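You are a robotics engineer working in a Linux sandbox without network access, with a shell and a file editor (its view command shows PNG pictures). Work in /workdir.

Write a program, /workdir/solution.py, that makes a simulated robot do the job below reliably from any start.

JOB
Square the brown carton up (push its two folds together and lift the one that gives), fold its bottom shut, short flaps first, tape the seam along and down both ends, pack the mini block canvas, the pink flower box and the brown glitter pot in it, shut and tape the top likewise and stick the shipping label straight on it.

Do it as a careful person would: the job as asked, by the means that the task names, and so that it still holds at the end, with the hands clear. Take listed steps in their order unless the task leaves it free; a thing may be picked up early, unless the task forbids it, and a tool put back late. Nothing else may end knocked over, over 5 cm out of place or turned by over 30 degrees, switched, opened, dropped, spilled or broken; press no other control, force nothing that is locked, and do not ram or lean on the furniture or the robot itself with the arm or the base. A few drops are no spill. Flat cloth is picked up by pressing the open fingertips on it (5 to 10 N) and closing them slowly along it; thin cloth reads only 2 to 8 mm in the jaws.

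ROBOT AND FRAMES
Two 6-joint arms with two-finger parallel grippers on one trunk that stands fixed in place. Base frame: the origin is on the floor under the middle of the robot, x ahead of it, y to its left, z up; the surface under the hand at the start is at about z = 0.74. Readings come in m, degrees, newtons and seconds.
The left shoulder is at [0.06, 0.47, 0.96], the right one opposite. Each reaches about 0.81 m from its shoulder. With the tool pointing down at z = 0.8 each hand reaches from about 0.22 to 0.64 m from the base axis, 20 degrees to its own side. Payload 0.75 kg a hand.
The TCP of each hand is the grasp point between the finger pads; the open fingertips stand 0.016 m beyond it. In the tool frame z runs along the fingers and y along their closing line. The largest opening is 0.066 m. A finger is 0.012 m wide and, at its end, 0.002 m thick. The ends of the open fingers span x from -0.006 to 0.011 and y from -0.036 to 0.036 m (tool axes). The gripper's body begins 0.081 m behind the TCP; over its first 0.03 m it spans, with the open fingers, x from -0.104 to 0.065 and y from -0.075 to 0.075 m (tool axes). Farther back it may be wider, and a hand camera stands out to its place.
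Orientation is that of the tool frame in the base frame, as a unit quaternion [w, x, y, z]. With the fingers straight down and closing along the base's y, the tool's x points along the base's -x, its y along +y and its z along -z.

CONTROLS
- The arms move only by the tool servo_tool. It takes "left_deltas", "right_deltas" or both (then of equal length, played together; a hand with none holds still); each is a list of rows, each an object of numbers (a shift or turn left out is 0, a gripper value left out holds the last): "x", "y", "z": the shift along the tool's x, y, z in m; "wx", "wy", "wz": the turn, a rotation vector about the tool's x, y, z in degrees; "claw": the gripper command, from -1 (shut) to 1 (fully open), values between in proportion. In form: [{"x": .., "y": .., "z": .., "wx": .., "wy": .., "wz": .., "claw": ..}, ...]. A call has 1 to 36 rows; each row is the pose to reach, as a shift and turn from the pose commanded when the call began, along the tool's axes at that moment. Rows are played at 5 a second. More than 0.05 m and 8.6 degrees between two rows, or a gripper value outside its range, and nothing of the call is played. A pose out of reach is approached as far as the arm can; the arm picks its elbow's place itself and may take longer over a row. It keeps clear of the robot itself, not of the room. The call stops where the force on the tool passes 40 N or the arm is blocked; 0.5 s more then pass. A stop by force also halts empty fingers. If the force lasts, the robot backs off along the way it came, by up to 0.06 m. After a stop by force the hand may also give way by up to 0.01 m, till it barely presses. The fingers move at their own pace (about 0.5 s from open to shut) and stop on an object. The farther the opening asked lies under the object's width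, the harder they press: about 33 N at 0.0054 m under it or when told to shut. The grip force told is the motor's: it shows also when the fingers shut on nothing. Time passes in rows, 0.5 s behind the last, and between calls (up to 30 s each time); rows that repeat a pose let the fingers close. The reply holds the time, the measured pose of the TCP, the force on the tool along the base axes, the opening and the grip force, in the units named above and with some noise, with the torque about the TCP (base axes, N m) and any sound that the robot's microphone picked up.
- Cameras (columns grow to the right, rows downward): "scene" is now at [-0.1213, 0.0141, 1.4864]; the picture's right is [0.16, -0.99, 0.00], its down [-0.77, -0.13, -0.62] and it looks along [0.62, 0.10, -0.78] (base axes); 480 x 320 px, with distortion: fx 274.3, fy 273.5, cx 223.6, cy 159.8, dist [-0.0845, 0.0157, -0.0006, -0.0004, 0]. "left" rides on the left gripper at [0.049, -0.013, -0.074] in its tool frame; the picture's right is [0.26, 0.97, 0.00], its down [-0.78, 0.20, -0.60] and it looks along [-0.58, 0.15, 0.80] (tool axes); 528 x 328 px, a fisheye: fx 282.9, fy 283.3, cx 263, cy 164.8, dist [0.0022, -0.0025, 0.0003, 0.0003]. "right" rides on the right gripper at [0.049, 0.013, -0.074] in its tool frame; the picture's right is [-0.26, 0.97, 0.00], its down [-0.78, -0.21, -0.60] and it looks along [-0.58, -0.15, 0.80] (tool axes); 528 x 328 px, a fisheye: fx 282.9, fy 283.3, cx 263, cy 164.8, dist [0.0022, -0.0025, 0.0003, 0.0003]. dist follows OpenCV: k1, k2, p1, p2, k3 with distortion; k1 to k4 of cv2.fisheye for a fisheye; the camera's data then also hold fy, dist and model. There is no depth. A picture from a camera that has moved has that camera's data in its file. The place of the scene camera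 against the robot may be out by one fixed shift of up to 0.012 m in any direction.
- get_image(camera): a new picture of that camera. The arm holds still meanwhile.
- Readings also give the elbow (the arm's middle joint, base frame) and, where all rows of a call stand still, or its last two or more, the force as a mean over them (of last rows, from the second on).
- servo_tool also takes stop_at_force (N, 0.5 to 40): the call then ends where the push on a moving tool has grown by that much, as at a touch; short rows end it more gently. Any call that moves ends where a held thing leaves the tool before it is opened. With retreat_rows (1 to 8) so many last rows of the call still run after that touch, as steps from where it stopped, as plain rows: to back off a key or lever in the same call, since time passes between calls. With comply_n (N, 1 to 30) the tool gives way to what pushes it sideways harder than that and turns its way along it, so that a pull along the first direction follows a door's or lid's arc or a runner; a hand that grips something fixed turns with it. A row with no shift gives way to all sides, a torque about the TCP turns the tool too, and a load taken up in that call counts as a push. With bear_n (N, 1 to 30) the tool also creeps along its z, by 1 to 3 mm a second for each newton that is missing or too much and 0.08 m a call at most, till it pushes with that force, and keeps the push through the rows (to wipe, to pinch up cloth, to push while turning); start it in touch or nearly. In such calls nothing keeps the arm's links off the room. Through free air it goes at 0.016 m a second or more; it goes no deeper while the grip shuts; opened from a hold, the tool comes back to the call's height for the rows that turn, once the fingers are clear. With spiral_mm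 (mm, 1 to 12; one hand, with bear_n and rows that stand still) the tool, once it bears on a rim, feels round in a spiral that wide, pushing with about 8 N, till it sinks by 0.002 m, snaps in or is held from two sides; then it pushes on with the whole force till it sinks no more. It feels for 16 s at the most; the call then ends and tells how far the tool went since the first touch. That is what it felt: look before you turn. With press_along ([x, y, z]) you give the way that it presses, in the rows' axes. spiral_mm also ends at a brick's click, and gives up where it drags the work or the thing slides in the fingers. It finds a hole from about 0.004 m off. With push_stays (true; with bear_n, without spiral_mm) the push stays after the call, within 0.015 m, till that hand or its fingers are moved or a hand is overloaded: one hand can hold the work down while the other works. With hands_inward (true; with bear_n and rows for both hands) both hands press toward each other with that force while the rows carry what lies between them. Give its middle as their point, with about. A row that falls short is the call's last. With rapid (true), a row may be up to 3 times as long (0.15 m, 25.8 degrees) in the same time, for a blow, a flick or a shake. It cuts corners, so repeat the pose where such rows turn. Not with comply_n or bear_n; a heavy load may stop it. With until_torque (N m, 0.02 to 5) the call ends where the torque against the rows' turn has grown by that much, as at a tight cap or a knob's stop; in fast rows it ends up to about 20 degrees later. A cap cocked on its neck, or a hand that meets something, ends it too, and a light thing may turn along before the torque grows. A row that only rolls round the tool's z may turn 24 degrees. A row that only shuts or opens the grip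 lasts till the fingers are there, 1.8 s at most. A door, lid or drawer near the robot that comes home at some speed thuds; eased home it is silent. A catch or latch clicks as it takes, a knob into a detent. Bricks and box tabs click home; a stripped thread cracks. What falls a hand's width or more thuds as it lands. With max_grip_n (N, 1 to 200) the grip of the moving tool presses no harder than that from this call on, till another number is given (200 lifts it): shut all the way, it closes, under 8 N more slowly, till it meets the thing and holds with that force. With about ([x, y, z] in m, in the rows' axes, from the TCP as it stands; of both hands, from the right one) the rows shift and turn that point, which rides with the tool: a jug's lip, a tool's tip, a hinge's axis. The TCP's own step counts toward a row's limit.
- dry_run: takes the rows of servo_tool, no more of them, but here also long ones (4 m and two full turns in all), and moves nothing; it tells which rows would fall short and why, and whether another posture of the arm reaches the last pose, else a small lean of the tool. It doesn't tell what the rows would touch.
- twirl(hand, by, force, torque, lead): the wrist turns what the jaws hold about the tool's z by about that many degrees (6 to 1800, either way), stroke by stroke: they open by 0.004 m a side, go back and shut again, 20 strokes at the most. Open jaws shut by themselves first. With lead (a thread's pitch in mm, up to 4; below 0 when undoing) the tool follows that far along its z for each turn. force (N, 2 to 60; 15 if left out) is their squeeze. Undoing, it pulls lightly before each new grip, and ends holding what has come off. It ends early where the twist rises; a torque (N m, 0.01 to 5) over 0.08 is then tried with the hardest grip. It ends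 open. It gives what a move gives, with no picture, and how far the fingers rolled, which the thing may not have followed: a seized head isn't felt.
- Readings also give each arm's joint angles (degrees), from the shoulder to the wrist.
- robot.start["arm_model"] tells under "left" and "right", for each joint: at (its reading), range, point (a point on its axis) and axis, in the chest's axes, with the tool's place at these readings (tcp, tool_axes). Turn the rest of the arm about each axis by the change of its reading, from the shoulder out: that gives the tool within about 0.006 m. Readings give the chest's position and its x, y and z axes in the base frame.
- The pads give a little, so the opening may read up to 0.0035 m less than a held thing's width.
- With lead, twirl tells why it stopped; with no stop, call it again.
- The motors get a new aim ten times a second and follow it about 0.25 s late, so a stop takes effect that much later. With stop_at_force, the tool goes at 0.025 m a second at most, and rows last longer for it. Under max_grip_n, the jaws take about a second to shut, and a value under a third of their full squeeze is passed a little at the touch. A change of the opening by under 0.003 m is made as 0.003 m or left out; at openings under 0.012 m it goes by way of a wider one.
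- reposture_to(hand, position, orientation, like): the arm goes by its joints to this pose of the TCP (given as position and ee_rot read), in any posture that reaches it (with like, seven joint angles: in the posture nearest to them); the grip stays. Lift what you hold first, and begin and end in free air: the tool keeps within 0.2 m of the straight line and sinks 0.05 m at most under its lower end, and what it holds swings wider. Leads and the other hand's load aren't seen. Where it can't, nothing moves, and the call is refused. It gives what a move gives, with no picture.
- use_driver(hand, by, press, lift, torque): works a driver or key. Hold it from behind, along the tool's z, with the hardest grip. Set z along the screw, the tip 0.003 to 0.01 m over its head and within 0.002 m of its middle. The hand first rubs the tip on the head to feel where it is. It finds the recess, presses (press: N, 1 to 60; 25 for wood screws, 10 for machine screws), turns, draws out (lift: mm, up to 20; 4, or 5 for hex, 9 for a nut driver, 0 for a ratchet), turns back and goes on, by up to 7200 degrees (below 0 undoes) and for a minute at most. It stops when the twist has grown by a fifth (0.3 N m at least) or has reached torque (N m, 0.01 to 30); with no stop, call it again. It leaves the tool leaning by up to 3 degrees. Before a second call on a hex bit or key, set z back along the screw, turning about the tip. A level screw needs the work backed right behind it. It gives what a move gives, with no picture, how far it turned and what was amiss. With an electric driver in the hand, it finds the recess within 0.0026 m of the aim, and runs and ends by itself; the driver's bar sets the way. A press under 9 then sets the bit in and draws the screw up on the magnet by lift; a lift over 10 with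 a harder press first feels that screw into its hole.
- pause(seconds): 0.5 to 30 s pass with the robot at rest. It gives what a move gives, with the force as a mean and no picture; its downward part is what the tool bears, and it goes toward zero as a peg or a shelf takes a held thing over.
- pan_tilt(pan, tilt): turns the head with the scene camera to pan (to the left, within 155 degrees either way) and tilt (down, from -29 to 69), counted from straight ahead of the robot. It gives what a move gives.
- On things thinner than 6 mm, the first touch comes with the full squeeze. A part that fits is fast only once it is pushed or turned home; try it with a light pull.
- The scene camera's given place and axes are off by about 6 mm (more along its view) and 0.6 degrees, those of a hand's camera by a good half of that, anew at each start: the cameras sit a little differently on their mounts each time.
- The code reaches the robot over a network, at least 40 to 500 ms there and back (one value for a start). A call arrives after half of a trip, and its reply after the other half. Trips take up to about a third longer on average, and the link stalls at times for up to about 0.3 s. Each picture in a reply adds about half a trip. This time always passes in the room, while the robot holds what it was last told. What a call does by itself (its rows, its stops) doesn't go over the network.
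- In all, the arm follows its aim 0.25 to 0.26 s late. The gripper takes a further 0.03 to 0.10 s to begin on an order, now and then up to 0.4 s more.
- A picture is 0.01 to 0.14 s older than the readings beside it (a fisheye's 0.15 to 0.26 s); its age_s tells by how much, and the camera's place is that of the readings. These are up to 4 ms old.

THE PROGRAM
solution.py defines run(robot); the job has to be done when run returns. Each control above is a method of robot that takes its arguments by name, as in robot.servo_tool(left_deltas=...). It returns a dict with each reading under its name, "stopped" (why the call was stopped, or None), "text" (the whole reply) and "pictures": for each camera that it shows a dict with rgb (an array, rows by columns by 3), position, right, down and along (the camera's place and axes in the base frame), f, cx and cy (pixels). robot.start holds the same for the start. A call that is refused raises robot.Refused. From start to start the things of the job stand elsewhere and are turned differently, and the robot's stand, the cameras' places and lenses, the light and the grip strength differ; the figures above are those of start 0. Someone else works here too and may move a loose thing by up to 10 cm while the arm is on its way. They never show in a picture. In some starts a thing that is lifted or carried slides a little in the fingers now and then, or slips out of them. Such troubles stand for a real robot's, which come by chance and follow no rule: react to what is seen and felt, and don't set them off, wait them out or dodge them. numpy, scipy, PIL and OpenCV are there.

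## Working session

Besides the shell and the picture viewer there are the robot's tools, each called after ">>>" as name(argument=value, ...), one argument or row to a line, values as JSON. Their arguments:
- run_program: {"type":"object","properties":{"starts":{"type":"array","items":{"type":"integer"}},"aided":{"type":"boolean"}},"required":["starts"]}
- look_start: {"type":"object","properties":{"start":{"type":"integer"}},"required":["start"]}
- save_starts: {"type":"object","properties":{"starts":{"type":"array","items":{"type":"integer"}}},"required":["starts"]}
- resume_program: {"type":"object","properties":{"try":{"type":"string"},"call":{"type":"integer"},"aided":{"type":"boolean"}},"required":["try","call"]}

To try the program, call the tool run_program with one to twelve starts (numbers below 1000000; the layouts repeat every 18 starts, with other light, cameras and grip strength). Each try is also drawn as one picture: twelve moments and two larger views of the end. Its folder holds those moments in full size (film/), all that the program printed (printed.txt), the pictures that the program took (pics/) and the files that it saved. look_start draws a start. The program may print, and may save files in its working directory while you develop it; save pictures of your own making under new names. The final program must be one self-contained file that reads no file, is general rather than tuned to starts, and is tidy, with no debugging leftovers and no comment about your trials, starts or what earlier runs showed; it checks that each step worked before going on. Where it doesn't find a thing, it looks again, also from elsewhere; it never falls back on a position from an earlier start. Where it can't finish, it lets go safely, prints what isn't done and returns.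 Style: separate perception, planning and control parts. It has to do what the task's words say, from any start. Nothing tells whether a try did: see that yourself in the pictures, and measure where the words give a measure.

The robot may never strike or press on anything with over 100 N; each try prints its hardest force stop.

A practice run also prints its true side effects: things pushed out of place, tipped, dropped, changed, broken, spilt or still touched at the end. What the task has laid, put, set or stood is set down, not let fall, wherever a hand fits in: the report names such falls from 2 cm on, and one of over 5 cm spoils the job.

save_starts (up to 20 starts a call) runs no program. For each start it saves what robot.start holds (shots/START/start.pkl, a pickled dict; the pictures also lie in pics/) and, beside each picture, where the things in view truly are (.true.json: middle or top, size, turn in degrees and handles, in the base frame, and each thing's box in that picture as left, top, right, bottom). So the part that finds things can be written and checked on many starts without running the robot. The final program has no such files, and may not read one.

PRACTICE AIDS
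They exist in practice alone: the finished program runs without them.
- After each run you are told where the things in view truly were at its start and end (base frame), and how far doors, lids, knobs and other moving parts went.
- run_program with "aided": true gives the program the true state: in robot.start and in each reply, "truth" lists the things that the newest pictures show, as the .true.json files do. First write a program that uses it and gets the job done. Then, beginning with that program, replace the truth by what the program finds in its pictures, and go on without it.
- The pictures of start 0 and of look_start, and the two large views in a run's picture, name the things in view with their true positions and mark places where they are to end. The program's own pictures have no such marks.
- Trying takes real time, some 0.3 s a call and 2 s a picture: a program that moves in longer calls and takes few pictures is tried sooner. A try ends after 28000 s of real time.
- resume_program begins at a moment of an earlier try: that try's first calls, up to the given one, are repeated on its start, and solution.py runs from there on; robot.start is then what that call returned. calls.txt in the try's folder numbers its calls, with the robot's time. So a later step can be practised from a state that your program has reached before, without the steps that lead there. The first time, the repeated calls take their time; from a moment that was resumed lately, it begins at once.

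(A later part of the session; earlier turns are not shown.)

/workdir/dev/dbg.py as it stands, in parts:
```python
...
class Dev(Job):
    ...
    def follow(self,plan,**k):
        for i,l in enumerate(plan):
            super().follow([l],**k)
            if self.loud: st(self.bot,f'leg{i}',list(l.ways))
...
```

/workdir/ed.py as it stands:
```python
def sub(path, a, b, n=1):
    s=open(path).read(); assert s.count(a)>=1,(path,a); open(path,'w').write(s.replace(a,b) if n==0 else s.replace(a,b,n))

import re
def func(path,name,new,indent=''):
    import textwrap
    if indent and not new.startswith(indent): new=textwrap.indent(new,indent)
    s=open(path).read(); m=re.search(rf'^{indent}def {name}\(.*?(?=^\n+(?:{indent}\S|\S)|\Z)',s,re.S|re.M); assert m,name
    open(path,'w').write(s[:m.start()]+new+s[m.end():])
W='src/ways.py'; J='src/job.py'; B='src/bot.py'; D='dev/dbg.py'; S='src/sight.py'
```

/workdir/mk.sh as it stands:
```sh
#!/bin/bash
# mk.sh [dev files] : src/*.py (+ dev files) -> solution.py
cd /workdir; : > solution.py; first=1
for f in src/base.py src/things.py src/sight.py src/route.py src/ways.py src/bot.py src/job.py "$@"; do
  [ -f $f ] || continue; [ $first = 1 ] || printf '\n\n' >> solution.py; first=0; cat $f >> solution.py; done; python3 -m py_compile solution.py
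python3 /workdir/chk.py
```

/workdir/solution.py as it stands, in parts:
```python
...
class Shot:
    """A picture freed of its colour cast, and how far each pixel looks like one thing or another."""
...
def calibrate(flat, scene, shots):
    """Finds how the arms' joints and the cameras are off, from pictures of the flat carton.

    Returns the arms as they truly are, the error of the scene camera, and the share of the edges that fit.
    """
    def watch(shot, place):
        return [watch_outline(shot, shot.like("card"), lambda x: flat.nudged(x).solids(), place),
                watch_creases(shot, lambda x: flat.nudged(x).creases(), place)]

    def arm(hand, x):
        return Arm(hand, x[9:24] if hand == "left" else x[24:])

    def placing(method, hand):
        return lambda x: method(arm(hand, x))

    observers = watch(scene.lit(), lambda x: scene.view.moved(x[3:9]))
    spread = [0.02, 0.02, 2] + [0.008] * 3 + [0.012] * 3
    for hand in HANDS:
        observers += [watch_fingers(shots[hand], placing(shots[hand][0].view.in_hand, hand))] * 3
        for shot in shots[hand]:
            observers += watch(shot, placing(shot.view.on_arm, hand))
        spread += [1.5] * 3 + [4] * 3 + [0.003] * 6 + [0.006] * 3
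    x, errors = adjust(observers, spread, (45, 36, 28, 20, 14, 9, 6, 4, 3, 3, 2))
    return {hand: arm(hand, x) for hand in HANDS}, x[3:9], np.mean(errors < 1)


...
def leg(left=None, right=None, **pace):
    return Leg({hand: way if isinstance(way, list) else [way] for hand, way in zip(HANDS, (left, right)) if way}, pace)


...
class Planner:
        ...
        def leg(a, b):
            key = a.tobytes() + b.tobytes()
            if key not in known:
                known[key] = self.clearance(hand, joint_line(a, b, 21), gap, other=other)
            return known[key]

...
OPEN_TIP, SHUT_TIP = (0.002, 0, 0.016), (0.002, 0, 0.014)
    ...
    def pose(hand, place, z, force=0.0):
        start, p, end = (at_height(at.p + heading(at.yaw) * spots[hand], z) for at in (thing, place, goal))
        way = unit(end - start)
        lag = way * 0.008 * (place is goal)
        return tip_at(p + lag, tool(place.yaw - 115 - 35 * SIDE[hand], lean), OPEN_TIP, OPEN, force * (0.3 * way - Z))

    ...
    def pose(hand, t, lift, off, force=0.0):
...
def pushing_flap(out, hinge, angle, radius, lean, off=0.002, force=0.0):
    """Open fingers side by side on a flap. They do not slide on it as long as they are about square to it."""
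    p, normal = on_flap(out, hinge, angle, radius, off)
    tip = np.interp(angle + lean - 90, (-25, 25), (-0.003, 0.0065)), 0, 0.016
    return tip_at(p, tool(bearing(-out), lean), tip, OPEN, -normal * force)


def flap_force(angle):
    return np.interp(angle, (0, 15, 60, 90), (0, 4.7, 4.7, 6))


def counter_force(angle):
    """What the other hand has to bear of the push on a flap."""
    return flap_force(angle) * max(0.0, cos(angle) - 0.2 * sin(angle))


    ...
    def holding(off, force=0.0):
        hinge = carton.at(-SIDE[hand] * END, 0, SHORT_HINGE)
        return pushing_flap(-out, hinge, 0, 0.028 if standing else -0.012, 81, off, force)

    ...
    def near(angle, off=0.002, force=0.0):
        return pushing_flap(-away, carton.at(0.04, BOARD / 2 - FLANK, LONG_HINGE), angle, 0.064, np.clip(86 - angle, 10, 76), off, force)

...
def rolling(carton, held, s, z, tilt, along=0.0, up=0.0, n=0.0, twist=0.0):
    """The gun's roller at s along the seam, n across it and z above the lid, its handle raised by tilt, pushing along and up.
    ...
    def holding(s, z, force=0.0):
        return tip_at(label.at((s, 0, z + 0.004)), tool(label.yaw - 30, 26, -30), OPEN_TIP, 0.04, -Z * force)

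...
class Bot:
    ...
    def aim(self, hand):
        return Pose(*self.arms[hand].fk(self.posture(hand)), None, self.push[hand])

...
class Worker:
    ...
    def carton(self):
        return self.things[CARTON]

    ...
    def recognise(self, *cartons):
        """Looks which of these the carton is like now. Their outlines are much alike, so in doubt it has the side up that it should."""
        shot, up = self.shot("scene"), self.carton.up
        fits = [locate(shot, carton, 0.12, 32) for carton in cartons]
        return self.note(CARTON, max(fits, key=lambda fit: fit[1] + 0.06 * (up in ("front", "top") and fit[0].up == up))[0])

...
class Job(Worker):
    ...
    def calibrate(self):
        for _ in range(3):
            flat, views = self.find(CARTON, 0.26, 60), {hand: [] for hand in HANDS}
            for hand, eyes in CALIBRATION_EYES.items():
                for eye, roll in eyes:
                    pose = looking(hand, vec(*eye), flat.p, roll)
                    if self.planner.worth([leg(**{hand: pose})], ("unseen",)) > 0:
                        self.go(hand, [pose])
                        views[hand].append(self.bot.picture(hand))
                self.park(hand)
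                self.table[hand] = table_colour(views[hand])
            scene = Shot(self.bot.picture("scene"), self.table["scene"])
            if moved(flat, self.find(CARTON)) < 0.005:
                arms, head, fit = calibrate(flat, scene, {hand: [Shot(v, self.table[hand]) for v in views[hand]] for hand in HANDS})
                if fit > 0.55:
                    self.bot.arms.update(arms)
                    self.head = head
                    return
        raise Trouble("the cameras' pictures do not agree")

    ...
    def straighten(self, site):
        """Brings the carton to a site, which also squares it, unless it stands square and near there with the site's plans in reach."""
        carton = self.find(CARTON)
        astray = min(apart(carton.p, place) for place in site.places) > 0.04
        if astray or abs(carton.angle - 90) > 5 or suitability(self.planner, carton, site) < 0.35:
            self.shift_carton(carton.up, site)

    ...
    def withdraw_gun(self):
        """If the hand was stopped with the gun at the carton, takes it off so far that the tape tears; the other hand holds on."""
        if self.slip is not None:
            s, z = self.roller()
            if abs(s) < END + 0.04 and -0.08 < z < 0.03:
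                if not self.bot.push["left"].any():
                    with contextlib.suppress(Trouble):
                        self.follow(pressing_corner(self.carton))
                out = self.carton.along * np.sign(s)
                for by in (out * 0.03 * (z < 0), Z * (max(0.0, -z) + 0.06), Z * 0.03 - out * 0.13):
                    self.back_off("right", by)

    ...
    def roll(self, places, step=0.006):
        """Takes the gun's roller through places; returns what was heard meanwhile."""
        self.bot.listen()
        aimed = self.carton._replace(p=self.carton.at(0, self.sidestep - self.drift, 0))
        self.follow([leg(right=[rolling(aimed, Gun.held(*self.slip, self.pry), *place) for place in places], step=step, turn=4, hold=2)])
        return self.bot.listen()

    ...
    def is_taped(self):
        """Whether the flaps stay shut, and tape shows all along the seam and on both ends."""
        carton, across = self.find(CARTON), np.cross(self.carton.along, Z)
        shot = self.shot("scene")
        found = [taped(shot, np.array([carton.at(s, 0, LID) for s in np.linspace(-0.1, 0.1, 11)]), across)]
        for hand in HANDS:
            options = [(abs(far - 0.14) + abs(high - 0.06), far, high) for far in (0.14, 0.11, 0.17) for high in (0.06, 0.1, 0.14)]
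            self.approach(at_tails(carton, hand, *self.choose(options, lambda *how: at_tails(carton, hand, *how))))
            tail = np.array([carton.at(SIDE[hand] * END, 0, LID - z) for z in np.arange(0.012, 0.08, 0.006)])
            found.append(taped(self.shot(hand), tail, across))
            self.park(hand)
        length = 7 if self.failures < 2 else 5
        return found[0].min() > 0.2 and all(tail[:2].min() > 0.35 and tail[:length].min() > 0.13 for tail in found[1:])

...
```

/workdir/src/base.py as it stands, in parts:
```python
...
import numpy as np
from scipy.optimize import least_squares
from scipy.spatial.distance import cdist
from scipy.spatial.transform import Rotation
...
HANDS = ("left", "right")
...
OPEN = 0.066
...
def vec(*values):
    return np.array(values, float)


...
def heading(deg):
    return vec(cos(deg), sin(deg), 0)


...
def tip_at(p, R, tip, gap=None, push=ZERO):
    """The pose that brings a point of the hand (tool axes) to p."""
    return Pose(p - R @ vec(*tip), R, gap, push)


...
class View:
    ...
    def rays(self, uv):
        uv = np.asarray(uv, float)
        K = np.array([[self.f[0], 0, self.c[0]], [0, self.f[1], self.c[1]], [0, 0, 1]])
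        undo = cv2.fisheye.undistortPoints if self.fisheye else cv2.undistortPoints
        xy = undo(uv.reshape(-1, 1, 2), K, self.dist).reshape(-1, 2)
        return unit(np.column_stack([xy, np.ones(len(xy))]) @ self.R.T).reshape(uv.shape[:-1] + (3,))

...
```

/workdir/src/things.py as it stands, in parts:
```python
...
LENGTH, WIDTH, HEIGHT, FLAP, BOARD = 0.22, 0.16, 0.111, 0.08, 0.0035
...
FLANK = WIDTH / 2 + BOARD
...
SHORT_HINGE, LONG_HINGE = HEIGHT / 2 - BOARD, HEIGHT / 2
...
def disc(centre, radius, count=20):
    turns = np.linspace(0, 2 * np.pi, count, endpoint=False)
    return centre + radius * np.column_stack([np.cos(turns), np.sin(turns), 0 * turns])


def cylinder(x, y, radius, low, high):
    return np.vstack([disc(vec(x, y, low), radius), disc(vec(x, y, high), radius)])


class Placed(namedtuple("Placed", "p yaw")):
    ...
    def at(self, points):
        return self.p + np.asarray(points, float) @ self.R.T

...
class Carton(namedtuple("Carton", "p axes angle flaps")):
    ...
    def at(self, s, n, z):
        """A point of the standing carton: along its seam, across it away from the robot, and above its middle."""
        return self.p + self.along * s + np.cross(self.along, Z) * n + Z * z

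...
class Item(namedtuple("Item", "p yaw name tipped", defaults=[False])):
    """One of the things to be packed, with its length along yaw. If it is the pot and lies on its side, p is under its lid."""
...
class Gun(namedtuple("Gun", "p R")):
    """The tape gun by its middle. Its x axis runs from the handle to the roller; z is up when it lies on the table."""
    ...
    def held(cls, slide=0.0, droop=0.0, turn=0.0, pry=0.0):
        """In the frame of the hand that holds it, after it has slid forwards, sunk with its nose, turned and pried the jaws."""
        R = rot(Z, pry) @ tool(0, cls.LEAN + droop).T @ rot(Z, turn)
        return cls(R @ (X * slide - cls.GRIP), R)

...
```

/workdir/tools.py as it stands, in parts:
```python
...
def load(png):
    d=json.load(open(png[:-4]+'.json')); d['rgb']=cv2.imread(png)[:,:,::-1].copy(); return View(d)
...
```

```bash
cd /workdir && sed -n 258,264p src/base.py; sed -n 208,236p src/things.py; sed -n 68,73p src/ways.py; sed -n 165,169p src/ways.py; sed -n 184,187p src/ways.py; sed -n 195,207p src/ways.py; sed -n 722,725p src/job.py; grep -n "cylinder" src/*.py | cut -c1-100; grep -n "CARTON, GUN\|^CARTON\|SIZES" src/*.py | cut -c1-180
```

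```text
        xy = undo(uv.reshape(-1, 1, 2), K, self.dist).reshape(-1, 2)
        return unit(np.column_stack([xy, np.ones(len(xy))]) @ self.R.T).reshape(uv.shape[:-1] + (3,))

    def on_level(self, uv, z):
        d = self.rays(uv)
        return self.p + d * ((z - self.p[2]) / d[..., 2])[..., None]

class Gun(namedtuple("Gun", "p R")):
    """The tape gun by its middle. Its x axis runs from the handle to the roller; z is up when it lies on the table."""
    LYING = TABLE + 0.029
    HANDLE = Block.spanning((-0.151, -0.029, -0.0145), (-0.023, -0.0078, 0.0135))
    HUB, ROLL = disc(vec(0.0365, 0.008, 0.0245), 0.038), cylinder(0.036, 0.007, 0.053, -0.025, 0.025)
    ROLLER, GRIP, CENTRE = vec(0.14, -0.051, 0), vec(-0.04, -0.0184, -0.0085), vec(0.03, -0.005, 0)
    BLOCKS = (HANDLE, Block.spanning((-0.017, -0.025, -0.029), (0.089, 0.039, 0.026)),
              Block.spanning((0.004, -0.046, -0.029), (0.068, 0.06, 0.026)),
              Block.spanning((0.07, -0.064, -0.029), (0.153, -0.015, 0.026)))
    WEIGHT = 4.0
    LEAN = 35  # of the fingers on its handle, so that the handle's tail rests against the hand's camera
    colour = "red"

    @classmethod
    def lying(cls, p, yaw):
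        return cls(at_height(p, cls.LYING), rot(Z, yaw))

    @property
    def yaw(self):
        return bearing(self.R[:, 0])

    def at(self, points):
        return self.p + points @ self.R.T

    def nudged(self, x):
        return Gun(self.p + vec(x[0], x[1], 0), rot(Z, x[2]) @ self.R)

    @classmethod
    tip, R = pose.p + pose.R @ SHUT_TIP, at_fold("right", ZERO, yaw, 0, 0, -25).R
    if tip[2] < TABLE + 0.11:
        tip = at_height(tip, TABLE + 0.035)
    return [leg(right=[tip_at(tip + Z * z - heading(yaw) * off, R, SHUT_TIP) for off, z in ((0, 0), (0.006, 0.012), (0.015, 0.06))],
                step=0.01)]


    return [hands(pushing(0, 0.03), holding(0.03)), hands(pushing(0), holding(0), step=0.01, hold=1),
            hands([pushing(a, force=flap_force(a)) for a in angles], [holding(0, counter_force(a)) for a in angles], step=0.01, hold=2),
            leg(**{hand: [pushing(a) for a in range(95, 39, -11)]}, step=0.015),
            hands(shifted(pushing(40), (out + Z) * 0.06), holding(0.035))]
            leg(right=[pose(OPEN, 0), pose(OPEN, -0.03)], step=0.01, hold=1),
            leg(right=[pose(gap, -0.03) for gap in np.linspace(0.06, 0.02, 7)]), leg(right=pose(0.011, -0.03), hold=12),
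            leg(right=[pose(gap, -0.025) for gap in np.linspace(0.016, OPEN, 6)] + [pose(OPEN, 0.03), pose(OPEN, 0.12)], step=0.02)]


    def near(angle, off=0.002, force=0.0):
        return pushing_flap(-away, carton.at(0.04, BOARD / 2 - FLANK, LONG_HINGE), angle, 0.064, np.clip(86 - angle, 10, 76), off, force)

    def far(angle, radius=0.062, off=0.003, force=0.0):
        p, normal = on_flap(away, carton.at(0.055, FLANK - BOARD / 2, LONG_HINGE), angle, radius, off)
        return tip_at(p, tool(max(carton.yaw + 150, 262), np.interp(angle, (0, 90), (72, 60))), SHUT_TIP, 0.0, -normal * force)

    return [leg(shifted(far(0, off=0.035), carton.along * 0.08 + Z * 0.02), shifted(near(0, 0.02), Z * 0.05)),
            leg(far(0, 0.038, 0.025), near(0, 0.015)), leg(far(0, 0.038), near(0), step=0.008, hold=1),
            leg([far(0, 0.038, force=counter_force(a)) for a in angles], [near(a, force=flap_force(a)) for a in angles], step=0.008),
            leg([far(0, 0.038, 0.012), far(0, off=0.012)], [near(90, force=7)] * 2, step=0.012),
            leg(left=[far(a, force=np.interp(a, (0, 15, 45, 70), (0, 8.5, 7, 5.7))) for a in angles[:-1]], step=0.008, hold=2),
        self.label_skew, hand = skew, self.bot.aim("left")
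        self.planner.load["left"] = np.array([heading(label.yaw) * far + heading(label.yaw + 90) * side - Z * sag for side in (-0.04, 0.04)
                                              for far, sag in ((0.05, 0.03), (0.1, 0.0), (0.08, 0.07))]) @ hand.R

src/things.py:23:def cylinder(x, y, radius, low, high):
src/things.py:203:        lid = cylinder(0, 0, width / 2, -0.0068, 0.0068)
src/things.py:213:    HUB, ROLL = disc(vec(0.0365, 0.008, 0.0245), 0.038), cylinder(0.036, 0.007, 0.
src/things.py:174:    SIZES = {"mini block canvas": (0.0795, 0.0555, 0.0255), "pink flower box": (0.0895, 0.052, 0.0335),
src/things.py:179:        return dict(zip(self.SIZES, ("teal", "pink", "orange")))[self.name]
src/things.py:183:        return vec(0.0665, 0.0515, 0.0515) if self.tipped else vec(*self.SIZES[self.name])
src/ways.py:394:CARTON, GUN, LABEL, LEAFLET = "brown carton", "tape gun", "shipping label", "leaflet"
src/ways.py:395:ITEMS = CANVAS, BOX, POT = tuple(Item.SIZES)
```

```bash
cd /workdir && python3 - <<'E'
from ed import *
T='src/things.py'; BA='src/base.py'
sub(BA,"from scipy.optimize import least_squares\n","")
sub(BA,'''

    def on_level(self, uv, z):
        d = self.rays(uv)
        return self.p + d * ((z - self.p[2]) / d[..., 2])[..., None]''','')
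sub(T,"HUB, ROLL = disc(vec(0.0365, 0.008, 0.0245), 0.038), cylinder(0.036, 0.007, 0.053, -0.025, 0.025)","HUB = disc(vec(0.0365, 0.008, 0.0245), 0.038)")
sub(W,"ITEMS = CANVAS, BOX, POT = tuple(Item.SIZES)",'ITEMS, POT = tuple(Item.SIZES), "brown glitter pot"')
sub(W,'''    return [leg(right=[tip_at(tip + Z * z - heading(yaw) * off, R, SHUT_TIP) for off, z in ((0, 0), (0.006, 0.012), (0.015, 0.06))],
                step=0.01)]''','''    way = (0, 0), (0.006, 0.012), (0.015, 0.06)
    return [leg(right=[tip_at(tip + Z * z - heading(yaw) * off, R, SHUT_TIP) for off, z in way], step=0.01)]''')
sub(W,"[holding(0, counter_force(a)) for a in angles], step=0.01, hold=2),","[holding(0, counter_force(a)) for a in angles],\n                  step=0.01, hold=2),")
sub(W,"+ [pose(OPEN, 0.03), pose(OPEN, 0.12)], step=0.02)]","+ [pose(OPEN, 0.03), pose(OPEN, 0.12)],\n                step=0.02)]")
sub(W,"        return pushing_flap(-away, carton.at(0.04, BOARD / 2 - FLANK, LONG_HINGE), angle,","        hinge = carton.at(0.04, BOARD / 2 - FLANK, LONG_HINGE)\n        return pushing_flap(-away, hinge, angle,")
sub(W,"for a in angles], [near(a, force=flap_force(a)) for a in angles], step=0.008),","for a in angles],\n                [near(a, force=flap_force(a)) for a in angles], step=0.008),")
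sub(J,"Looks which of these the carton is like now. Their outlines are much alike, so in doubt it has the side up that it should.","Looks which of these the carton is like now; in doubt it has the side up that it should.")
sub(J,"                arms, head, fit = calibrate(flat, scene, {hand: [Shot(v, self.table[hand]) for v in views[hand]] for hand in HANDS})","                shots = {hand: [Shot(view, self.table[hand]) for view in views[hand]] for hand in HANDS}\n                arms, head, fit = calibrate(flat, scene, shots)")
sub(J,"unless it stands square and near there with the site's plans in reach.","unless it stands square and well placed there already.")
sub(J,"takes it off so far that the tape tears; the other hand holds on.","draws it off until the tape tears; the other holds on.")
sub(J,"        self.follow([leg(right=[rolling(aimed, Gun.held(*self.slip, self.pry), *place) for place in places], step=step, turn=4, hold=2)])","        poses = [rolling(aimed, Gun.held(*self.slip, self.pry), *place) for place in places]\n        self.follow([leg(right=poses, step=step, turn=4, hold=2)])")
sub(J,'''        for hand in HANDS:
            options = [(abs(far - 0.14) + abs(high - 0.06), far, high) for far in (0.14, 0.11, 0.17) for high in (0.06, 0.1, 0.14)]
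''','''        options = [(abs(far - 0.14) + abs(high - 0.06), far, high) for far in (0.14, 0.11, 0.17) for high in (0.06, 0.1, 0.14)]
        for hand in HANDS:
''')
sub(J,'''        self.label_skew, hand = skew, self.bot.aim("left")
        self.planner.load["left"] = np.array([heading(label.yaw) * far + heading(label.yaw + 90) * side - Z * sag for side in (-0.04, 0.04)
                                              for far, sag in ((0.05, 0.03), (0.1, 0.0), (0.08, 0.07))]) @ hand.R''','''        hanging = [heading(label.yaw) * far + heading(label.yaw + 90) * side - Z * sag
                   for side in (-0.04, 0.04) for far, sag in ((0.05, 0.03), (0.1, 0.0), (0.08, 0.07))]
        self.label_skew, self.planner.load["left"] = skew, np.array(hanging) @ self.bot.aim("left").R''')
E
grep -n "least_squares\|on_level\|\.ROLL\b" dev/dbg.py | cut -c1-100; sed -n 174,176p src/things.py; ./mk.sh; awk 'length($0)>130' solution.py; sed -n 1,78p dev/dbg.py | cut -c1-210
```

```text
    SIZES = {"mini block canvas": (0.0795, 0.0555, 0.0255), "pink flower box": (0.0895, 0.052, 0.0335),
             "brown glitter pot": (0.0515, 0.0515, 0.04)}

import pickle, builtins, time, traceback, base64, zlib
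np.set_printoptions(precision=3, suppress=True, linewidth=220)
_LOG = open("log.txt", "w")
def log(*a):
    builtins.print(*a, file=_LOG, flush=True)
class Parts:
    def __init__(self): self.k = 0; self.f = open("rec.00", "wb")
    def write(self, b): self.f.write(b)
    def flush(self):
        self.f.flush()
        if self.f.tell() > 35e6: self.k += 1; self.f.close(); self.f = open(f"rec.{self.k:02d}", "wb")
class Rec:
    """wraps the robot, records all replies"""
    def __init__(self, robot):
        self.r = robot; self.start = robot.start; self.Refused = robot.Refused
        self.f = Parts(); self.n = 0; self.T = {t['name']: t for t in robot.start.get('truth') or []}; self.last={}
        pickle.dump(("start", {}, robot.start), self.f)
    def __getattr__(self, name):
        fn = getattr(self.r, name)
        def call(**k):
            out = fn(**k); self.n += 1
            if name=='get_image': self.last={t['name']: t for t in out.get('truth') or []}
            self.T.update({t['name']: t for t in out.get('truth') or []})
            o = dict(out)
            if name != 'get_image': o.pop('pictures', None)
            pickle.dump((name, {a: v for a, v in k.items() if 'deltas' not in a}, o), self.f); self.f.flush()
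            if out.get('stopped') or 'out of reach' in out['text']: log('   !! call', self.n, 'STOP', (out.get('stopped') or 'short')[:110])
            return out
        return call
    def note(self, *a):
        pickle.dump(("note", {}, a), self.f); self.f.flush()
def st(b, tag="", hands=HANDS):
    s = f"   [{tag}] t={b.now['time']:.0f} n={b.robot.n}"
    for h in hands:
        p, R = b.where(h)[:2]; a = b.aim(h)
        s += f" | {h[0]} {p} e{np.round((p-a[0])*1000)} r{angle_between(R,a[1]):.1f} F{np.round(b.now[h+'_ft_force'])} g{b.gap(h)}"
    log(s, b.heard)
LOCAL={'':(0,-.08175,0),' back wall':(0,.08175,0),' left wall':(.11175,0,0),' right wall':(-.11175,0,0)}
PIV={}
for e,u in (('bottom',-1),('top',1)):
    PIV.update({f' front {e} flap':(0,-.08175,u*.0555),f' back {e} flap':(0,.08175,u*.0555),f' left {e} flap':(.11175,0,u*.052),f' right {e} flap':(-.11175,0,u*.052)})
def truebox(T):
    A,B=[],[]; s=''
    for n,t in sorted(T.items()):
        k=n.replace('brown carton','')
        if k in LOCAL: A.append(LOCAL[k]); B.append(t['centre'])
        if k in PIV and 'pivot' in t: A.append(PIV[k]); B.append(t['pivot'])
        if 'now' in t and abs(t['now'])>6: s+=f" {''.join(w[0] if w!='bottom' else 'B' for w in k.split())}={t['now']:.0f}"
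    if len(A)<3: return None,None,s
    A,B=np.array(A),np.array(B)
    M=Rotation.align_vectors(B-B.mean(0),A-A.mean(0))[0].as_matrix()
    return B.mean(0)-M@A.mean(0),M,s
def against(T,name,a):
    t=T.get({GUN:'red tape gun',LEAFLET:'carton leaflet'}.get(name,name)); s=''
    if isinstance(a,Carton):
        c,M,s=truebox(T)
        if c is None: return s
        yaw=bearing(M[:,0]); s=f' tilt{angle_between(rot(Z,wrap(a.yaw-yaw))@M,a.axes):.0f}'+s
    elif not t: return ''
    elif isinstance(a,Flat): c,yaw=np.array(t['centre'])+.08*heading(t['yaw']),t['yaw']+180; c[2]=TABLE
    else:
        c,yaw=np.array(t['centre']),t['yaw']+(0 if name==GUN else 90)
        if name in ITEMS: c[2]=t['foot_top_z'][0]
        if name==LEAFLET: c=at_height(c-heading(yaw)*.0965,TABLE)
    return f" err{np.round((a.p-c)*1000)} {0 if getattr(a,'round',0) else wrap(a.yaw-yaw,180):.0f}"+s
_locate=locate
def locate(shot,thing,*a,**k):
    out=_locate(shot,thing,*a,**k); locate.last=(thing,out,shot.view.fisheye); return out
_lf=locate_fallen
def locate_fallen(shot,thing,*a):
    out=_lf(shot,thing,*a); locate.last=(thing,out,True); out[0].tipped and log('   TIPPED'); return out
_best_hug=best_hug
def best_hug(pl,c,up,site):
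    t0=time.time(); v,a=_best_hug(pl,c,up,site); log('   hug',up,f'suit{suitability(pl,a[0],site):.1f}',round(v,2),a[0].p[:2],round(a[0].yaw),a[1:],f'{time.time()-t0:.0f}s'); return v,a
_taped=taped
def taped(*a):
    v=_taped(*a); log('   tape',np.round(v*100).astype(int)); return v
_area=area_inside
```

```bash
cd /workdir && ./mk.sh && cp solution.py old/final_134.py && tail -12 solution.py
```

```text
def run(robot):
    job = Job(robot)
    steps = job.steps()
    for k, (_, *step) in enumerate(steps):
        try:
            job.attempt(*step)
        except MISHAPS as trouble:
            print(f"Stopped, because {trouble}. Not done: " + ", ".join(words for words, *_ in steps[k:]) + ".")
            return
    print("The job is done.")
```

>>> run_program(
  starts=[200,201,202,203,204,205,206,207,208,209,210,211],
)

```text
start 200: the program ran to its end; ended at 1277 s after 621 calls; force stops 0; side effects: none; picture: runs/134_start200/film.png
truly, at the start (base frame, m): brown carton middle [0.442, -0.074, 0.742], turned -91.0 degrees; mini block canvas middle [0.443, 0.181, 0.757], turned -56.0 degrees; brown carton inside top [0.392, -0.073, 0.823], turned -91.0 degrees; pink flower box middle [0.431, 0.28, 0.757], turned 92.0 degrees; brown glitter pot middle [0.542, 0.116, 0.76], turned 159.0 degrees; shipping label middle [0.549, 0.256, 0.815], turned -94.0 degrees; brown carton left bottom flap middle [0.35, -0.042, 0.748], turned to 0.0 degrees (shut 90.0, open 0.0); brown carton front bottom flap middle [0.346, -0.072, 0.742], turned to 0.0 degrees (shut 90.0, open 0.0); brown carton left wall middle [0.442, -0.044, 0.748], turned to 2.0 degrees (shut 90.0, open 0.0); brown carton back bottom flap middle [0.342, -0.232,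 0.751], turned to 0.0 degrees (shut 90.0, open 0.0); brown carton back wall middle [0.438, -0.234, 0.751], turned to 178.0 degrees (shut 90.0, open 0.0); brown carton left top flap middle [0.535, -0.046, 0.748], turned to 0.0 degrees (shut 90.0, open 0.0); brown carton front top flap middle [0.538, -0.076, 0.742], turned to 0.0 degrees (shut 90.0, open 0.0); brown carton back top flap middle [0.535, -0.236, 0.751], turned to 0.0 degrees (shut 90.0, open 0.0); label feeder middle [0.575, 0.254, 0.777], turned -94.0 degrees; carton leaflet middle [0.715, -0.061, 0.873], turned -95.0 degrees
truly, at the end (base frame, m): brown carton middle [0.463, -0.17, 0.797], turned -68.0 degrees; shipping label middle [0.359, -0.216, 0.855], turned -157.0 degrees; brown carton right top flap middle [0.415, -0.271, 0.846], turned to 94.1 degrees (shut 90.0, open 0.0); brown carton right wall middle [0.432, -0.308, 0.797], turned to 87.7 degrees (shut 90.0, open 0.0); brown carton back top flap middle [0.352, -0.223, 0.853], turned to 90.3 degrees (shut 90.0, open 0.0); brown carton back wall middle [0.314, -0.238, 0.797], turned to 92.3 degrees (shut 90.0, open 0.0); red tape gun middle [0.544, -0.424, 0.769], turned 1.0 degrees; label feeder middle [0.575, 0.254, 0.777], turned -94.0 degrees; brown carton front top flap middle [0.426, -0.186, 0.853], turned to 90.4 degrees (shut 90.0, open 0.0); brown carton left top flap middle [0.363, -0.138, 0.846], turned to 94.4 degrees (shut 90.0, open 0.0)
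truly, parts that move: brown carton left bottom flap turns from 90 (shut) to 0 (open) degrees: 0 at the start, 0 to 165.7 on the way, 89.7 at the end; brown carton front bottom flap turns from 90 (shut) to 0 (open) degrees: 0 at the start, 0 to 90.5 on the way, 90.1 at the end; brown carton left wall turns from 90 (shut) to 0 (open) degrees: 2 at the start, 2 to 135 on the way, 87.7 at the end; brown carton back bottom flap turns from 90 (shut) to 0 (open) degrees: 0 at the start, -0.1 to 90.5 on the way, 90.1 at the end; brown carton back wall turns from 90 (shut) to 0 (open) degrees: 178 at the start, 45 to 178 on the way, 92.3 at the end; brown carton left top flap turns from 90 (shut) to 0 (open) degrees: 0 at the start, 0 to 164.3 on the way, 94.4 at the end; brown carton front top flap turns from 90 (shut) to 0 (open) degrees: 0 at the start, -0.3 to 90.4 on the way, 90.4 at the end; brown carton back top flap turns from 90 (shut) to 0 (open) degrees: 0 at the start, -1.8 to 90.4 on the way, 90.3 at the end
The job is done.

start 201: the program ran to its end; ended at 1160 s after 624 calls; force stops 0; side effects: none; picture: runs/134_start201/film.png
truly, at the start (base frame, m): brown carton middle [0.385, -0.14, 0.742], turned -90.0 degrees; mini block canvas middle [0.3, 0.05, 0.757], turned -87.0 degrees; brown carton inside top [0.335, -0.14, 0.823], turned -90.0 degrees; pink flower box middle [0.321, 0.221, 0.757], turned 178.0 degrees; brown glitter pot middle [0.404, 0.107, 0.76], turned -8.0 degrees; shipping label middle [0.495, 0.125, 0.815], turned -90.0 degrees; label feeder middle [0.521, 0.125, 0.777], turned -90.0 degrees; brown carton left bottom flap middle [0.293, -0.11, 0.748], turned to 0.0 degrees (shut 90.0, open 0.0);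 brown carton front bottom flap middle [0.289, -0.14, 0.742], turned to 0.0 degrees (shut 90.0, open 0.0); brown carton left wall middle [0.385, -0.11, 0.748], turned to 2.0 degrees (shut 90.0, open 0.0); brown carton left top flap middle [0.477, -0.11, 0.748], turned to 0.0 degrees (shut 90.0, open 0.0); brown carton back bottom flap middle [0.289, -0.3, 0.751], turned to 0.0 degrees (shut 90.0, open 0.0); brown carton front top flap middle [0.481, -0.14, 0.742], turned to 0.0 degrees (shut 90.0, open 0.0); brown carton back wall middle [0.385, -0.3, 0.751], turned to 178.0 degrees (shut 90.0, open 0.0); brown carton back top flap middle [0.481, -0.3, 0.751], turned to 0.0 degrees (shut 90.0, open 0.0)
truly, at the end (base frame, m): brown carton middle [0.46, -0.17, 0.797], turned -67.0 degrees; shipping label middle [0.359, -0.211, 0.855], turned -156.0 degrees; red tape gun middle [0.418, -0.561, 0.769], turned 8.0 degrees; brown carton right top flap middle [0.411, -0.271, 0.846], turned to 94.6 degrees (shut 90.0, open 0.0); brown carton right wall middle [0.428, -0.307, 0.797], turned to 87.6 degrees (shut 90.0, open 0.0); brown carton back top flap middle [0.349, -0.223, 0.853], turned to 90.3 degrees (shut 90.0, open 0.0); brown carton back wall middle [0.311, -0.239, 0.797], turned to 92.4 degrees (shut 90.0, open 0.0); label feeder middle [0.521, 0.125, 0.777], turned -90.0 degrees; brown carton front top flap middle [0.422, -0.185, 0.853], turned to 90.4 degrees (shut 90.0, open 0.0); brown carton left top flap middle [0.359, -0.138, 0.846], turned to 94.4 degrees (shut 90.0, open 0.0)
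truly, parts that move: brown carton left bottom flap turns from 90 (shut) to 0 (open) degrees: 0 at the start, 0 to 163.8 on the way, 89.7 at the end; brown carton front bottom flap turns from 90 (shut) to 0 (open) degrees: 0 at the start, -0.1 to 90.5 on the way, 90 at the end; brown carton left wall turns from 90 (shut) to 0 (open) degrees: 2 at the start, 2 to 135 on the way, 87.6 at the end; brown carton left top flap turns from 90 (shut) to 0 (open) degrees: 0 at the start, 0 to 162.9 on the way, 94.4 at the end; brown carton back bottom flap turns from 90 (shut) to 0 (open) degrees: 0 at the start, -1.2 to 90.4 on the way, 90 at the end; brown carton front top flap turns from 90 (shut) to 0 (open) degrees: 0 at the start, -1.2 to 90.4 on the way, 90.4 at the end; brown carton back wall turns from 90 (shut) to 0 (open) degrees: 178 at the start, 45 to 178 on the way, 92.4 at the end; brown carton back top flap turns from 90 (shut) to 0 (open) degrees: 0 at the start, -1.8 to 90.4 on the way, 90.3 at the end
The job is done.

start 202: the program ran to its end; ended at 1334 s after 696 calls; force stops 0; side effects: none; picture: runs/134_start202/film.png
truly, at the start (base frame, m): mini block canvas middle [0.368, -0.006, 0.757], turned -172.0 degrees; brown carton inside top [0.435, -0.19, 0.823], turned -90.0 degrees; pink flower box middle [0.5, 0.171, 0.757], turned -3.0 degrees; brown glitter pot middle [0.449, -0.041, 0.76], turned 13.0 degrees; shipping label middle [0.595, 0.075, 0.815], turned -90.0 degrees; brown carton left bottom flap middle [0.393, -0.16, 0.748], turned to 0.0 degrees (shut 90.0, open 0.0); brown carton front bottom flap middle [0.389, -0.19, 0.742], turned to 0.0 degrees (shut 90.0, open 0.0); brown carton left wall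 middle [0.485, -0.16, 0.748], turned to 2.0 degrees (shut 90.0, open 0.0); brown carton back bottom flap middle [0.389, -0.35, 0.751], turned to 0.0 degrees (shut 90.0, open 0.0); label feeder middle [0.621, 0.075, 0.777], turned -90.0 degrees; brown carton back wall middle [0.485, -0.35, 0.751], turned to 178.0 degrees (shut 90.0, open 0.0); brown carton left top flap middle [0.577, -0.16, 0.748], turned to 0.0 degrees (shut 90.0, open 0.0); brown carton front top flap middle [0.581, -0.19, 0.742], turned to 0.0 degrees (shut 90.0, open 0.0)
truly, at the end (base frame, m): brown carton middle [0.333, -0.274, 0.876], turned -60.0 degrees; mini block canvas middle [0.346, 0.196, 0.757], turned -111.0 degrees; brown carton inside top [0.403, -0.232, 0.926], turned -60.0 degrees; pink flower box middle [0.5, 0.171, 0.757], turned -3.0 degrees; brown glitter pot middle [0.428, 0.276, 0.76], turned 53.0 degrees; shipping label middle [0.595, 0.075, 0.815], turned -90.0 degrees; brown carton right bottom flap middle [0.442, -0.296, 0.924], turned to 95.4 degrees (shut 90.0, open 0.0); brown carton right wall middle [0.461, -0.331, 0.876], turned to 88.0 degrees (shut 90.0, open 0.0); brown carton front bottom flap middle [0.368, -0.253, 0.932], turned to 90.3 degrees (shut 90.0, open 0.0); brown carton back bottom flap middle [0.441, -0.216, 0.932], turned to 90.4 degrees (shut 90.0, open 0.0); brown carton right top flap middle [0.461, -0.331, 0.784], turned to 0.0 degrees (shut 90.0, open 0.0); brown carton front top flap middle [0.333, -0.273, 0.78], turned to 0.5 degrees (shut 90.0, open 0.0); brown carton left bottom flap middle [0.368, -0.174, 0.925], turned to 93.9 degrees (shut 90.0, open 0.0); red tape gun middle [0.519, -0.609, 0.769], turned 8.0 degrees; brown carton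 back wall middle [0.477, -0.195, 0.876], turned to 92.0 degrees (shut 90.0, open 0.0); brown carton left wall middle [0.348, -0.138, 0.876], turned to 88.0 degrees (shut 90.0, open 0.0)
truly, parts that move: brown carton left bottom flap turns from 90 (shut) to 0 (open) degrees: 0 at the start, 0 to 162.5 on the way, 93.9 at the end; brown carton front bottom flap turns from 90 (shut) to 0 (open) degrees: 0 at the start, -0.2 to 90.4 on the way, 90.3 at the end; brown carton left wall turns from 90 (shut) to 0 (open) degrees: 2 at the start, 2 to 135 on the way, 88 at the end; brown carton back bottom flap turns from 90 (shut) to 0 (open) degrees: 0 at the start, -0.8 to 90.5 on the way, 90.4 at the end; brown carton back wall turns from 90 (shut) to 0 (open) degrees: 178 at the start, 45 to 178 on the way, 92 at the end; brown carton left top flap turns from 90 (shut) to 0 (open) degrees: 0 at the start, 0 to 0 on the way, -0 at the end; brown carton front top flap turns from 90 (shut) to 0 (open) degrees: 0 at the start, -0.4 to 2.9 on the way, 0.5 at the end; brown carton back top flap turns from 90 (shut) to 0 (open) degrees: 0 at the start, -8.9 to 1.8 on the way, 0.2 at the end
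Stopped, because the tape is not all on. Not done: tape the bottom, turn it over, pack the mini block canvas, pack the pink flower box, pack the brown glitter pot, fold the short top flaps, fold the long top flaps, tape the top, take the label, stick the label on.

start 203: the program ran to its end; ended at 1403 s after 669 calls; force stops 0; side effects: none; picture: runs/134_start203/film.png
truly, at the start (base frame, m): brown carton middle [0.394, -0.133, 0.742], turned -96.0 degrees; mini block canvas middle [0.339, 0.051, 0.757], turned -9.0 degrees; brown carton inside top [0.344, -0.128, 0.823], turned -96.0 degrees; pink flower box middle [0.368, 0.184, 0.757], turned 142.0 degrees; brown glitter pot middle [0.496, 0.029, 0.76], turned 166.0 degrees; shipping label middle [0.578, 0.176, 0.815], turned -83.0 degrees; label feeder middle [0.604, 0.179, 0.777], turned -83.0 degrees; brown carton left bottom flap middle [0.305, -0.094, 0.748], turned to 0.0 degrees (shut 90.0, open 0.0); brown carton front bottom flap middle [0.298, -0.123, 0.742], turned to 0.0 degrees (shut 90.0, open 0.0); brown carton back bottom flap middle [0.281, -0.282, 0.751], turned to 0.0 degrees (shut 90.0, open 0.0); brown carton left wall middle [0.397, -0.103, 0.748], turned to 2.0 degrees (shut 90.0, open 0.0); brown carton back wall middle [0.377, -0.292, 0.751], turned to 178.0 degrees (shut 90.0, open 0.0); brown carton left top flap middle [0.489, -0.113, 0.748], turned to 0.0 degrees (shut 90.0, open 0.0); brown carton front top flap middle [0.489, -0.143, 0.742], turned to 0.0 degrees (shut 90.0, open 0.0); brown carton back top flap middle [0.473, -0.302, 0.751], turned to 0.0 degrees (shut 90.0, open 0.0); carton leaflet middle [0.691, -0.123, 0.873], turned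 -90.0 degrees
truly, at the end (base frame, m): brown carton middle [0.46, -0.159, 0.797], turned -68.0 degrees; shipping label middle [0.351, -0.199, 0.855], turned -157.0 degrees; red tape gun middle [0.454, -0.489, 0.769], turned 15.0 degrees; brown carton right top flap middle [0.41, -0.259, 0.844], turned to 97.6 degrees (shut 90.0, open 0.0); brown carton right wall middle [0.426, -0.296, 0.797], turned to 88.0 degrees (shut 90.0, open 0.0); brown carton back top flap middle [0.348, -0.21, 0.853], turned to 90.4 degrees (shut 90.0, open 0.0); brown carton back wall middle [0.31, -0.225, 0.797], turned to 92.0 degrees (shut 90.0, open 0.0); brown carton front top flap middle [0.422, -0.174, 0.853], turned to 90.4 degrees (shut 90.0, open 0.0); label feeder middle [0.604, 0.179, 0.777], turned -83.0 degrees; brown carton left top flap middle [0.36, -0.125, 0.845], turned to 95.5 degrees (shut 90.0, open 0.0); brown carton left wall middle [0.343, -0.088, 0.797], turned to 88.0 degrees (shut 90.0, open 0.0)
truly, parts that move: brown carton left bottom flap turns from 90 (shut) to 0 (open) degrees: 0 at the start, 0 to 167.9 on the way, 89.8 at the end; brown carton front bottom flap turns from 90 (shut) to 0 (open) degrees: 0 at the start, -0.6 to 90.6 on the way, 90 at the end; brown carton back bottom flap turns from 90 (shut) to 0 (open) degrees: 0 at the start, -1 to 90.5 on the way, 90.1 at the end; brown carton left wall turns from 90 (shut) to 0 (open) degrees: 2 at the start, 2 to 135 on the way, 88 at the end; brown carton back wall turns from 90 (shut) to 0 (open) degrees: 178 at the start, 45 to 178 on the way, 92 at the end; brown carton left top flap turns from 90 (shut) to 0 (open) degrees: 0 at the start, 0 to 167.7 on the way, 95.5 at the end; brown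 carton front top flap turns from 90 (shut) to 0 (open) degrees: 0 at the start, -0.1 to 90.5 on the way, 90.4 at the end; brown carton back top flap turns from 90 (shut) to 0 (open) degrees: 0 at the start, -1.8 to 90.5 on the way, 90.4 at the end
The job is done.

start 204: the program ran to its end; ended at 1232 s after 632 calls; force stops 0; side effects: none; picture: runs/134_start204/film.png
truly, at the start (base frame, m): brown carton middle [0.375, -0.004, 0.742], turned -90.0 degrees; mini block canvas middle [0.35, 0.185, 0.757], turned 127.0 degrees; brown carton inside top [0.326, -0.004, 0.823], turned -90.0 degrees; pink flower box middle [0.322, 0.303, 0.757], turned -160.0 degrees; brown glitter pot middle [0.572, 0.075, 0.76], turned 75.0 degrees; shipping label middle [0.581, 0.219, 0.815], turned -87.0 degrees; brown carton left bottom flap middle [0.283, 0.026, 0.748], turned to 0.0 degrees (shut 90.0, open 0.0); brown carton front bottom flap middle [0.279, -0.004, 0.742], turned to 0.0 degrees (shut 90.0, open 0.0); brown carton back bottom flap middle [0.28, -0.164, 0.751], turned to 0.0 degrees (shut 90.0, open 0.0); brown carton left wall middle [0.375, 0.026, 0.748], turned to 2.0 degrees (shut 90.0, open 0.0); brown carton back wall middle [0.377, -0.164, 0.751], turned to 178.0 degrees (shut 90.0, open 0.0); label feeder middle [0.607, 0.22, 0.777], turned -87.0 degrees; brown carton left top flap middle [0.468, 0.027, 0.748], turned to 0.0 degrees (shut 90.0, open 0.0); brown carton front top flap middle [0.472, -0.003, 0.742], turned to 0.0 degrees (shut 90.0, open 0.0); brown carton back top flap middle [0.473, -0.163, 0.751], turned to 0.0 degrees (shut 90.0, open 0.0)
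truly, at the end (base frame, m): brown carton middle [0.462, -0.175, 0.797], turned -69.0 degrees; shipping label middle [0.353, -0.216, 0.855], turned -159.0 degrees; brown carton right top flap middle [0.411, -0.275, 0.846], turned to 95.0 degrees (shut 90.0, open 0.0); brown carton right wall middle [0.427, -0.312, 0.797], turned to 87.7 degrees (shut 90.0, open 0.0); brown carton back top flap middle [0.35, -0.225, 0.853], turned to 90.4 degrees (shut 90.0, open 0.0); red tape gun middle [0.477, -0.401, 0.769], turned 3.0 degrees; brown carton back wall middle [0.312, -0.24, 0.797], turned to 92.3 degrees (shut 90.0, open 0.0); brown carton front top flap middle [0.424, -0.19, 0.853], turned to 90.4 degrees (shut 90.0, open 0.0); label feeder middle [0.607, 0.22, 0.777], turned -87.0 degrees; brown carton left top flap middle [0.363, -0.14, 0.844], turned to 97.2 degrees (shut 90.0, open 0.0)
truly, parts that move: brown carton left bottom flap turns from 90 (shut) to 0 (open) degrees: 0 at the start, 0 to 164.5 on the way, 89.7 at the end; brown carton front bottom flap turns from 90 (shut) to 0 (open) degrees: 0 at the start, -0.4 to 90.5 on the way, 90 at the end; brown carton back bottom flap turns from 90 (shut) to 0 (open) degrees: 0 at the start, -1.4 to 90.5 on the way, 90.1 at the end; brown carton left wall turns from 90 (shut) to 0 (open) degrees: 2 at the start, 2 to 135 on the way, 87.7 at the end; brown carton back wall turns from 90 (shut) to 0 (open) degrees: 178 at the start, 45 to 178 on the way, 92.3 at the end; brown carton left top flap turns from 90 (shut) to 0 (open) degrees: 0 at the start, 0 to 164.3 on the way, 97.2 at the end; brown carton front top flap turns from 90 (shut) to 0 (open) degrees: 0 at the start, -0.8 to 90.5 on the way, 90.4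 at the end; brown carton back top flap turns from 90 (shut) to 0 (open) degrees: 0 at the start, -1.8 to 90.5 on the way, 90.4 at the end
The job is done.

start 205: the program ran to its end; ended at 1597 s after 737 calls; force stops 2, the hardest at 40 N; side effects: none; picture: runs/134_start205/film.png
truly, at the start (base frame, m): mini block canvas middle [0.516, 0.05, 0.757], turned -101.0 degrees; brown carton inside top [0.386, -0.116, 0.823], turned -97.0 degrees; pink flower box middle [0.45, 0.194, 0.757], turned 22.0 degrees; brown glitter pot middle [0.358, 0.074, 0.76], turned -139.0 degrees; shipping label middle [0.584, 0.172, 0.815], turned -79.0 degrees; brown carton left bottom flap middle [0.347, -0.08, 0.748], turned to 0.0 degrees (shut 90.0, open 0.0); brown carton front bottom flap middle [0.34, -0.11, 0.742], turned to 0.0 degrees (shut 90.0, open 0.0); brown carton back bottom flap middle [0.319, -0.268, 0.751], turned to 0.0 degrees (shut 90.0, open 0.0); brown carton left wall middle [0.439, -0.093, 0.748], turned to 2.0 degrees (shut 90.0, open 0.0); brown carton back wall middle [0.414, -0.281, 0.751], turned to 178.0 degrees (shut 90.0, open 0.0); brown carton left top flap middle [0.531, -0.105, 0.748], turned to 0.0 degrees (shut 90.0, open 0.0); brown carton front top flap middle [0.531, -0.135, 0.742], turned to 0.0 degrees (shut 90.0, open 0.0); label feeder middle [0.61, 0.177, 0.777], turned -79.0 degrees; brown carton back top flap middle [0.51, -0.293, 0.751], turned to 0.0 degrees (shut 90.0, open 0.0)
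truly, at the end (base frame, m): brown carton middle [0.47, -0.177, 0.797], turned -66.0 degrees; shipping label middle [0.365, -0.218, 0.855], turned -155.0 degrees; brown carton right top flap middle [0.424, -0.279, 0.844], turned to 97.8 degrees (shut 90.0, open 0.0); red tape gun middle [0.475, -0.479, 0.769], turned 1.0 degrees; brown carton right wall middle [0.442, -0.315, 0.797], turned to 87.6 degrees (shut 90.0, open 0.0); brown carton back top flap middle [0.36, -0.232, 0.853], turned to 90.4 degrees (shut 90.0, open 0.0); brown carton back wall middle [0.323, -0.249, 0.797], turned to 92.4 degrees (shut 90.0, open 0.0); brown carton front top flap middle [0.433, -0.193, 0.853], turned to 90.4 degrees (shut 90.0, open 0.0); brown carton left top flap middle [0.369, -0.147, 0.846], turned to 94.7 degrees (shut 90.0, open 0.0); label feeder middle [0.61, 0.177, 0.777], turned -79.0 degrees; brown carton left wall middle [0.351, -0.11, 0.797], turned to 87.6 degrees (shut 90.0, open 0.0); brown carton left bottom flap middle [0.369, -0.147, 0.745], turned to 89.7 degrees (shut 90.0, open 0.0)
truly, parts that move: brown carton left bottom flap turns from 90 (shut) to 0 (open) degrees: 0 at the start, 0 to 168.2 on the way, 89.7 at the end; brown carton front bottom flap turns from 90 (shut) to 0 (open) degrees: 0 at the start, -0.4 to 90.5 on the way, 90 at the end; brown carton back bottom flap turns from 90 (shut) to 0 (open) degrees: 0 at the start, -0.4 to 90.5 on the way, 90 at the end; brown carton left wall turns from 90 (shut) to 0 (open) degrees: 2 at the start, 2 to 135 on the way, 87.6 at the end; brown carton back wall turns from 90 (shut) to 0 (open) degrees: 178 at the start, 45 to 178 on the way, 92.4 at the end; brown carton left top flap turns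 from 90 (shut) to 0 (open) degrees: 0 at the start, 0 to 165.5 on the way, 94.7 at the end; brown carton front top flap turns from 90 (shut) to 0 (open) degrees: 0 at the start, -0.7 to 90.4 on the way, 90.4 at the end; brown carton back top flap turns from 90 (shut) to 0 (open) degrees: 0 at the start, -1.8 to 90.5 on the way, 90.4 at the end
The job is done.

start 206: the program ran to its end; ended at 1233 s after 634 calls; force stops 0; side effects: none; picture: runs/134_start206/film.png
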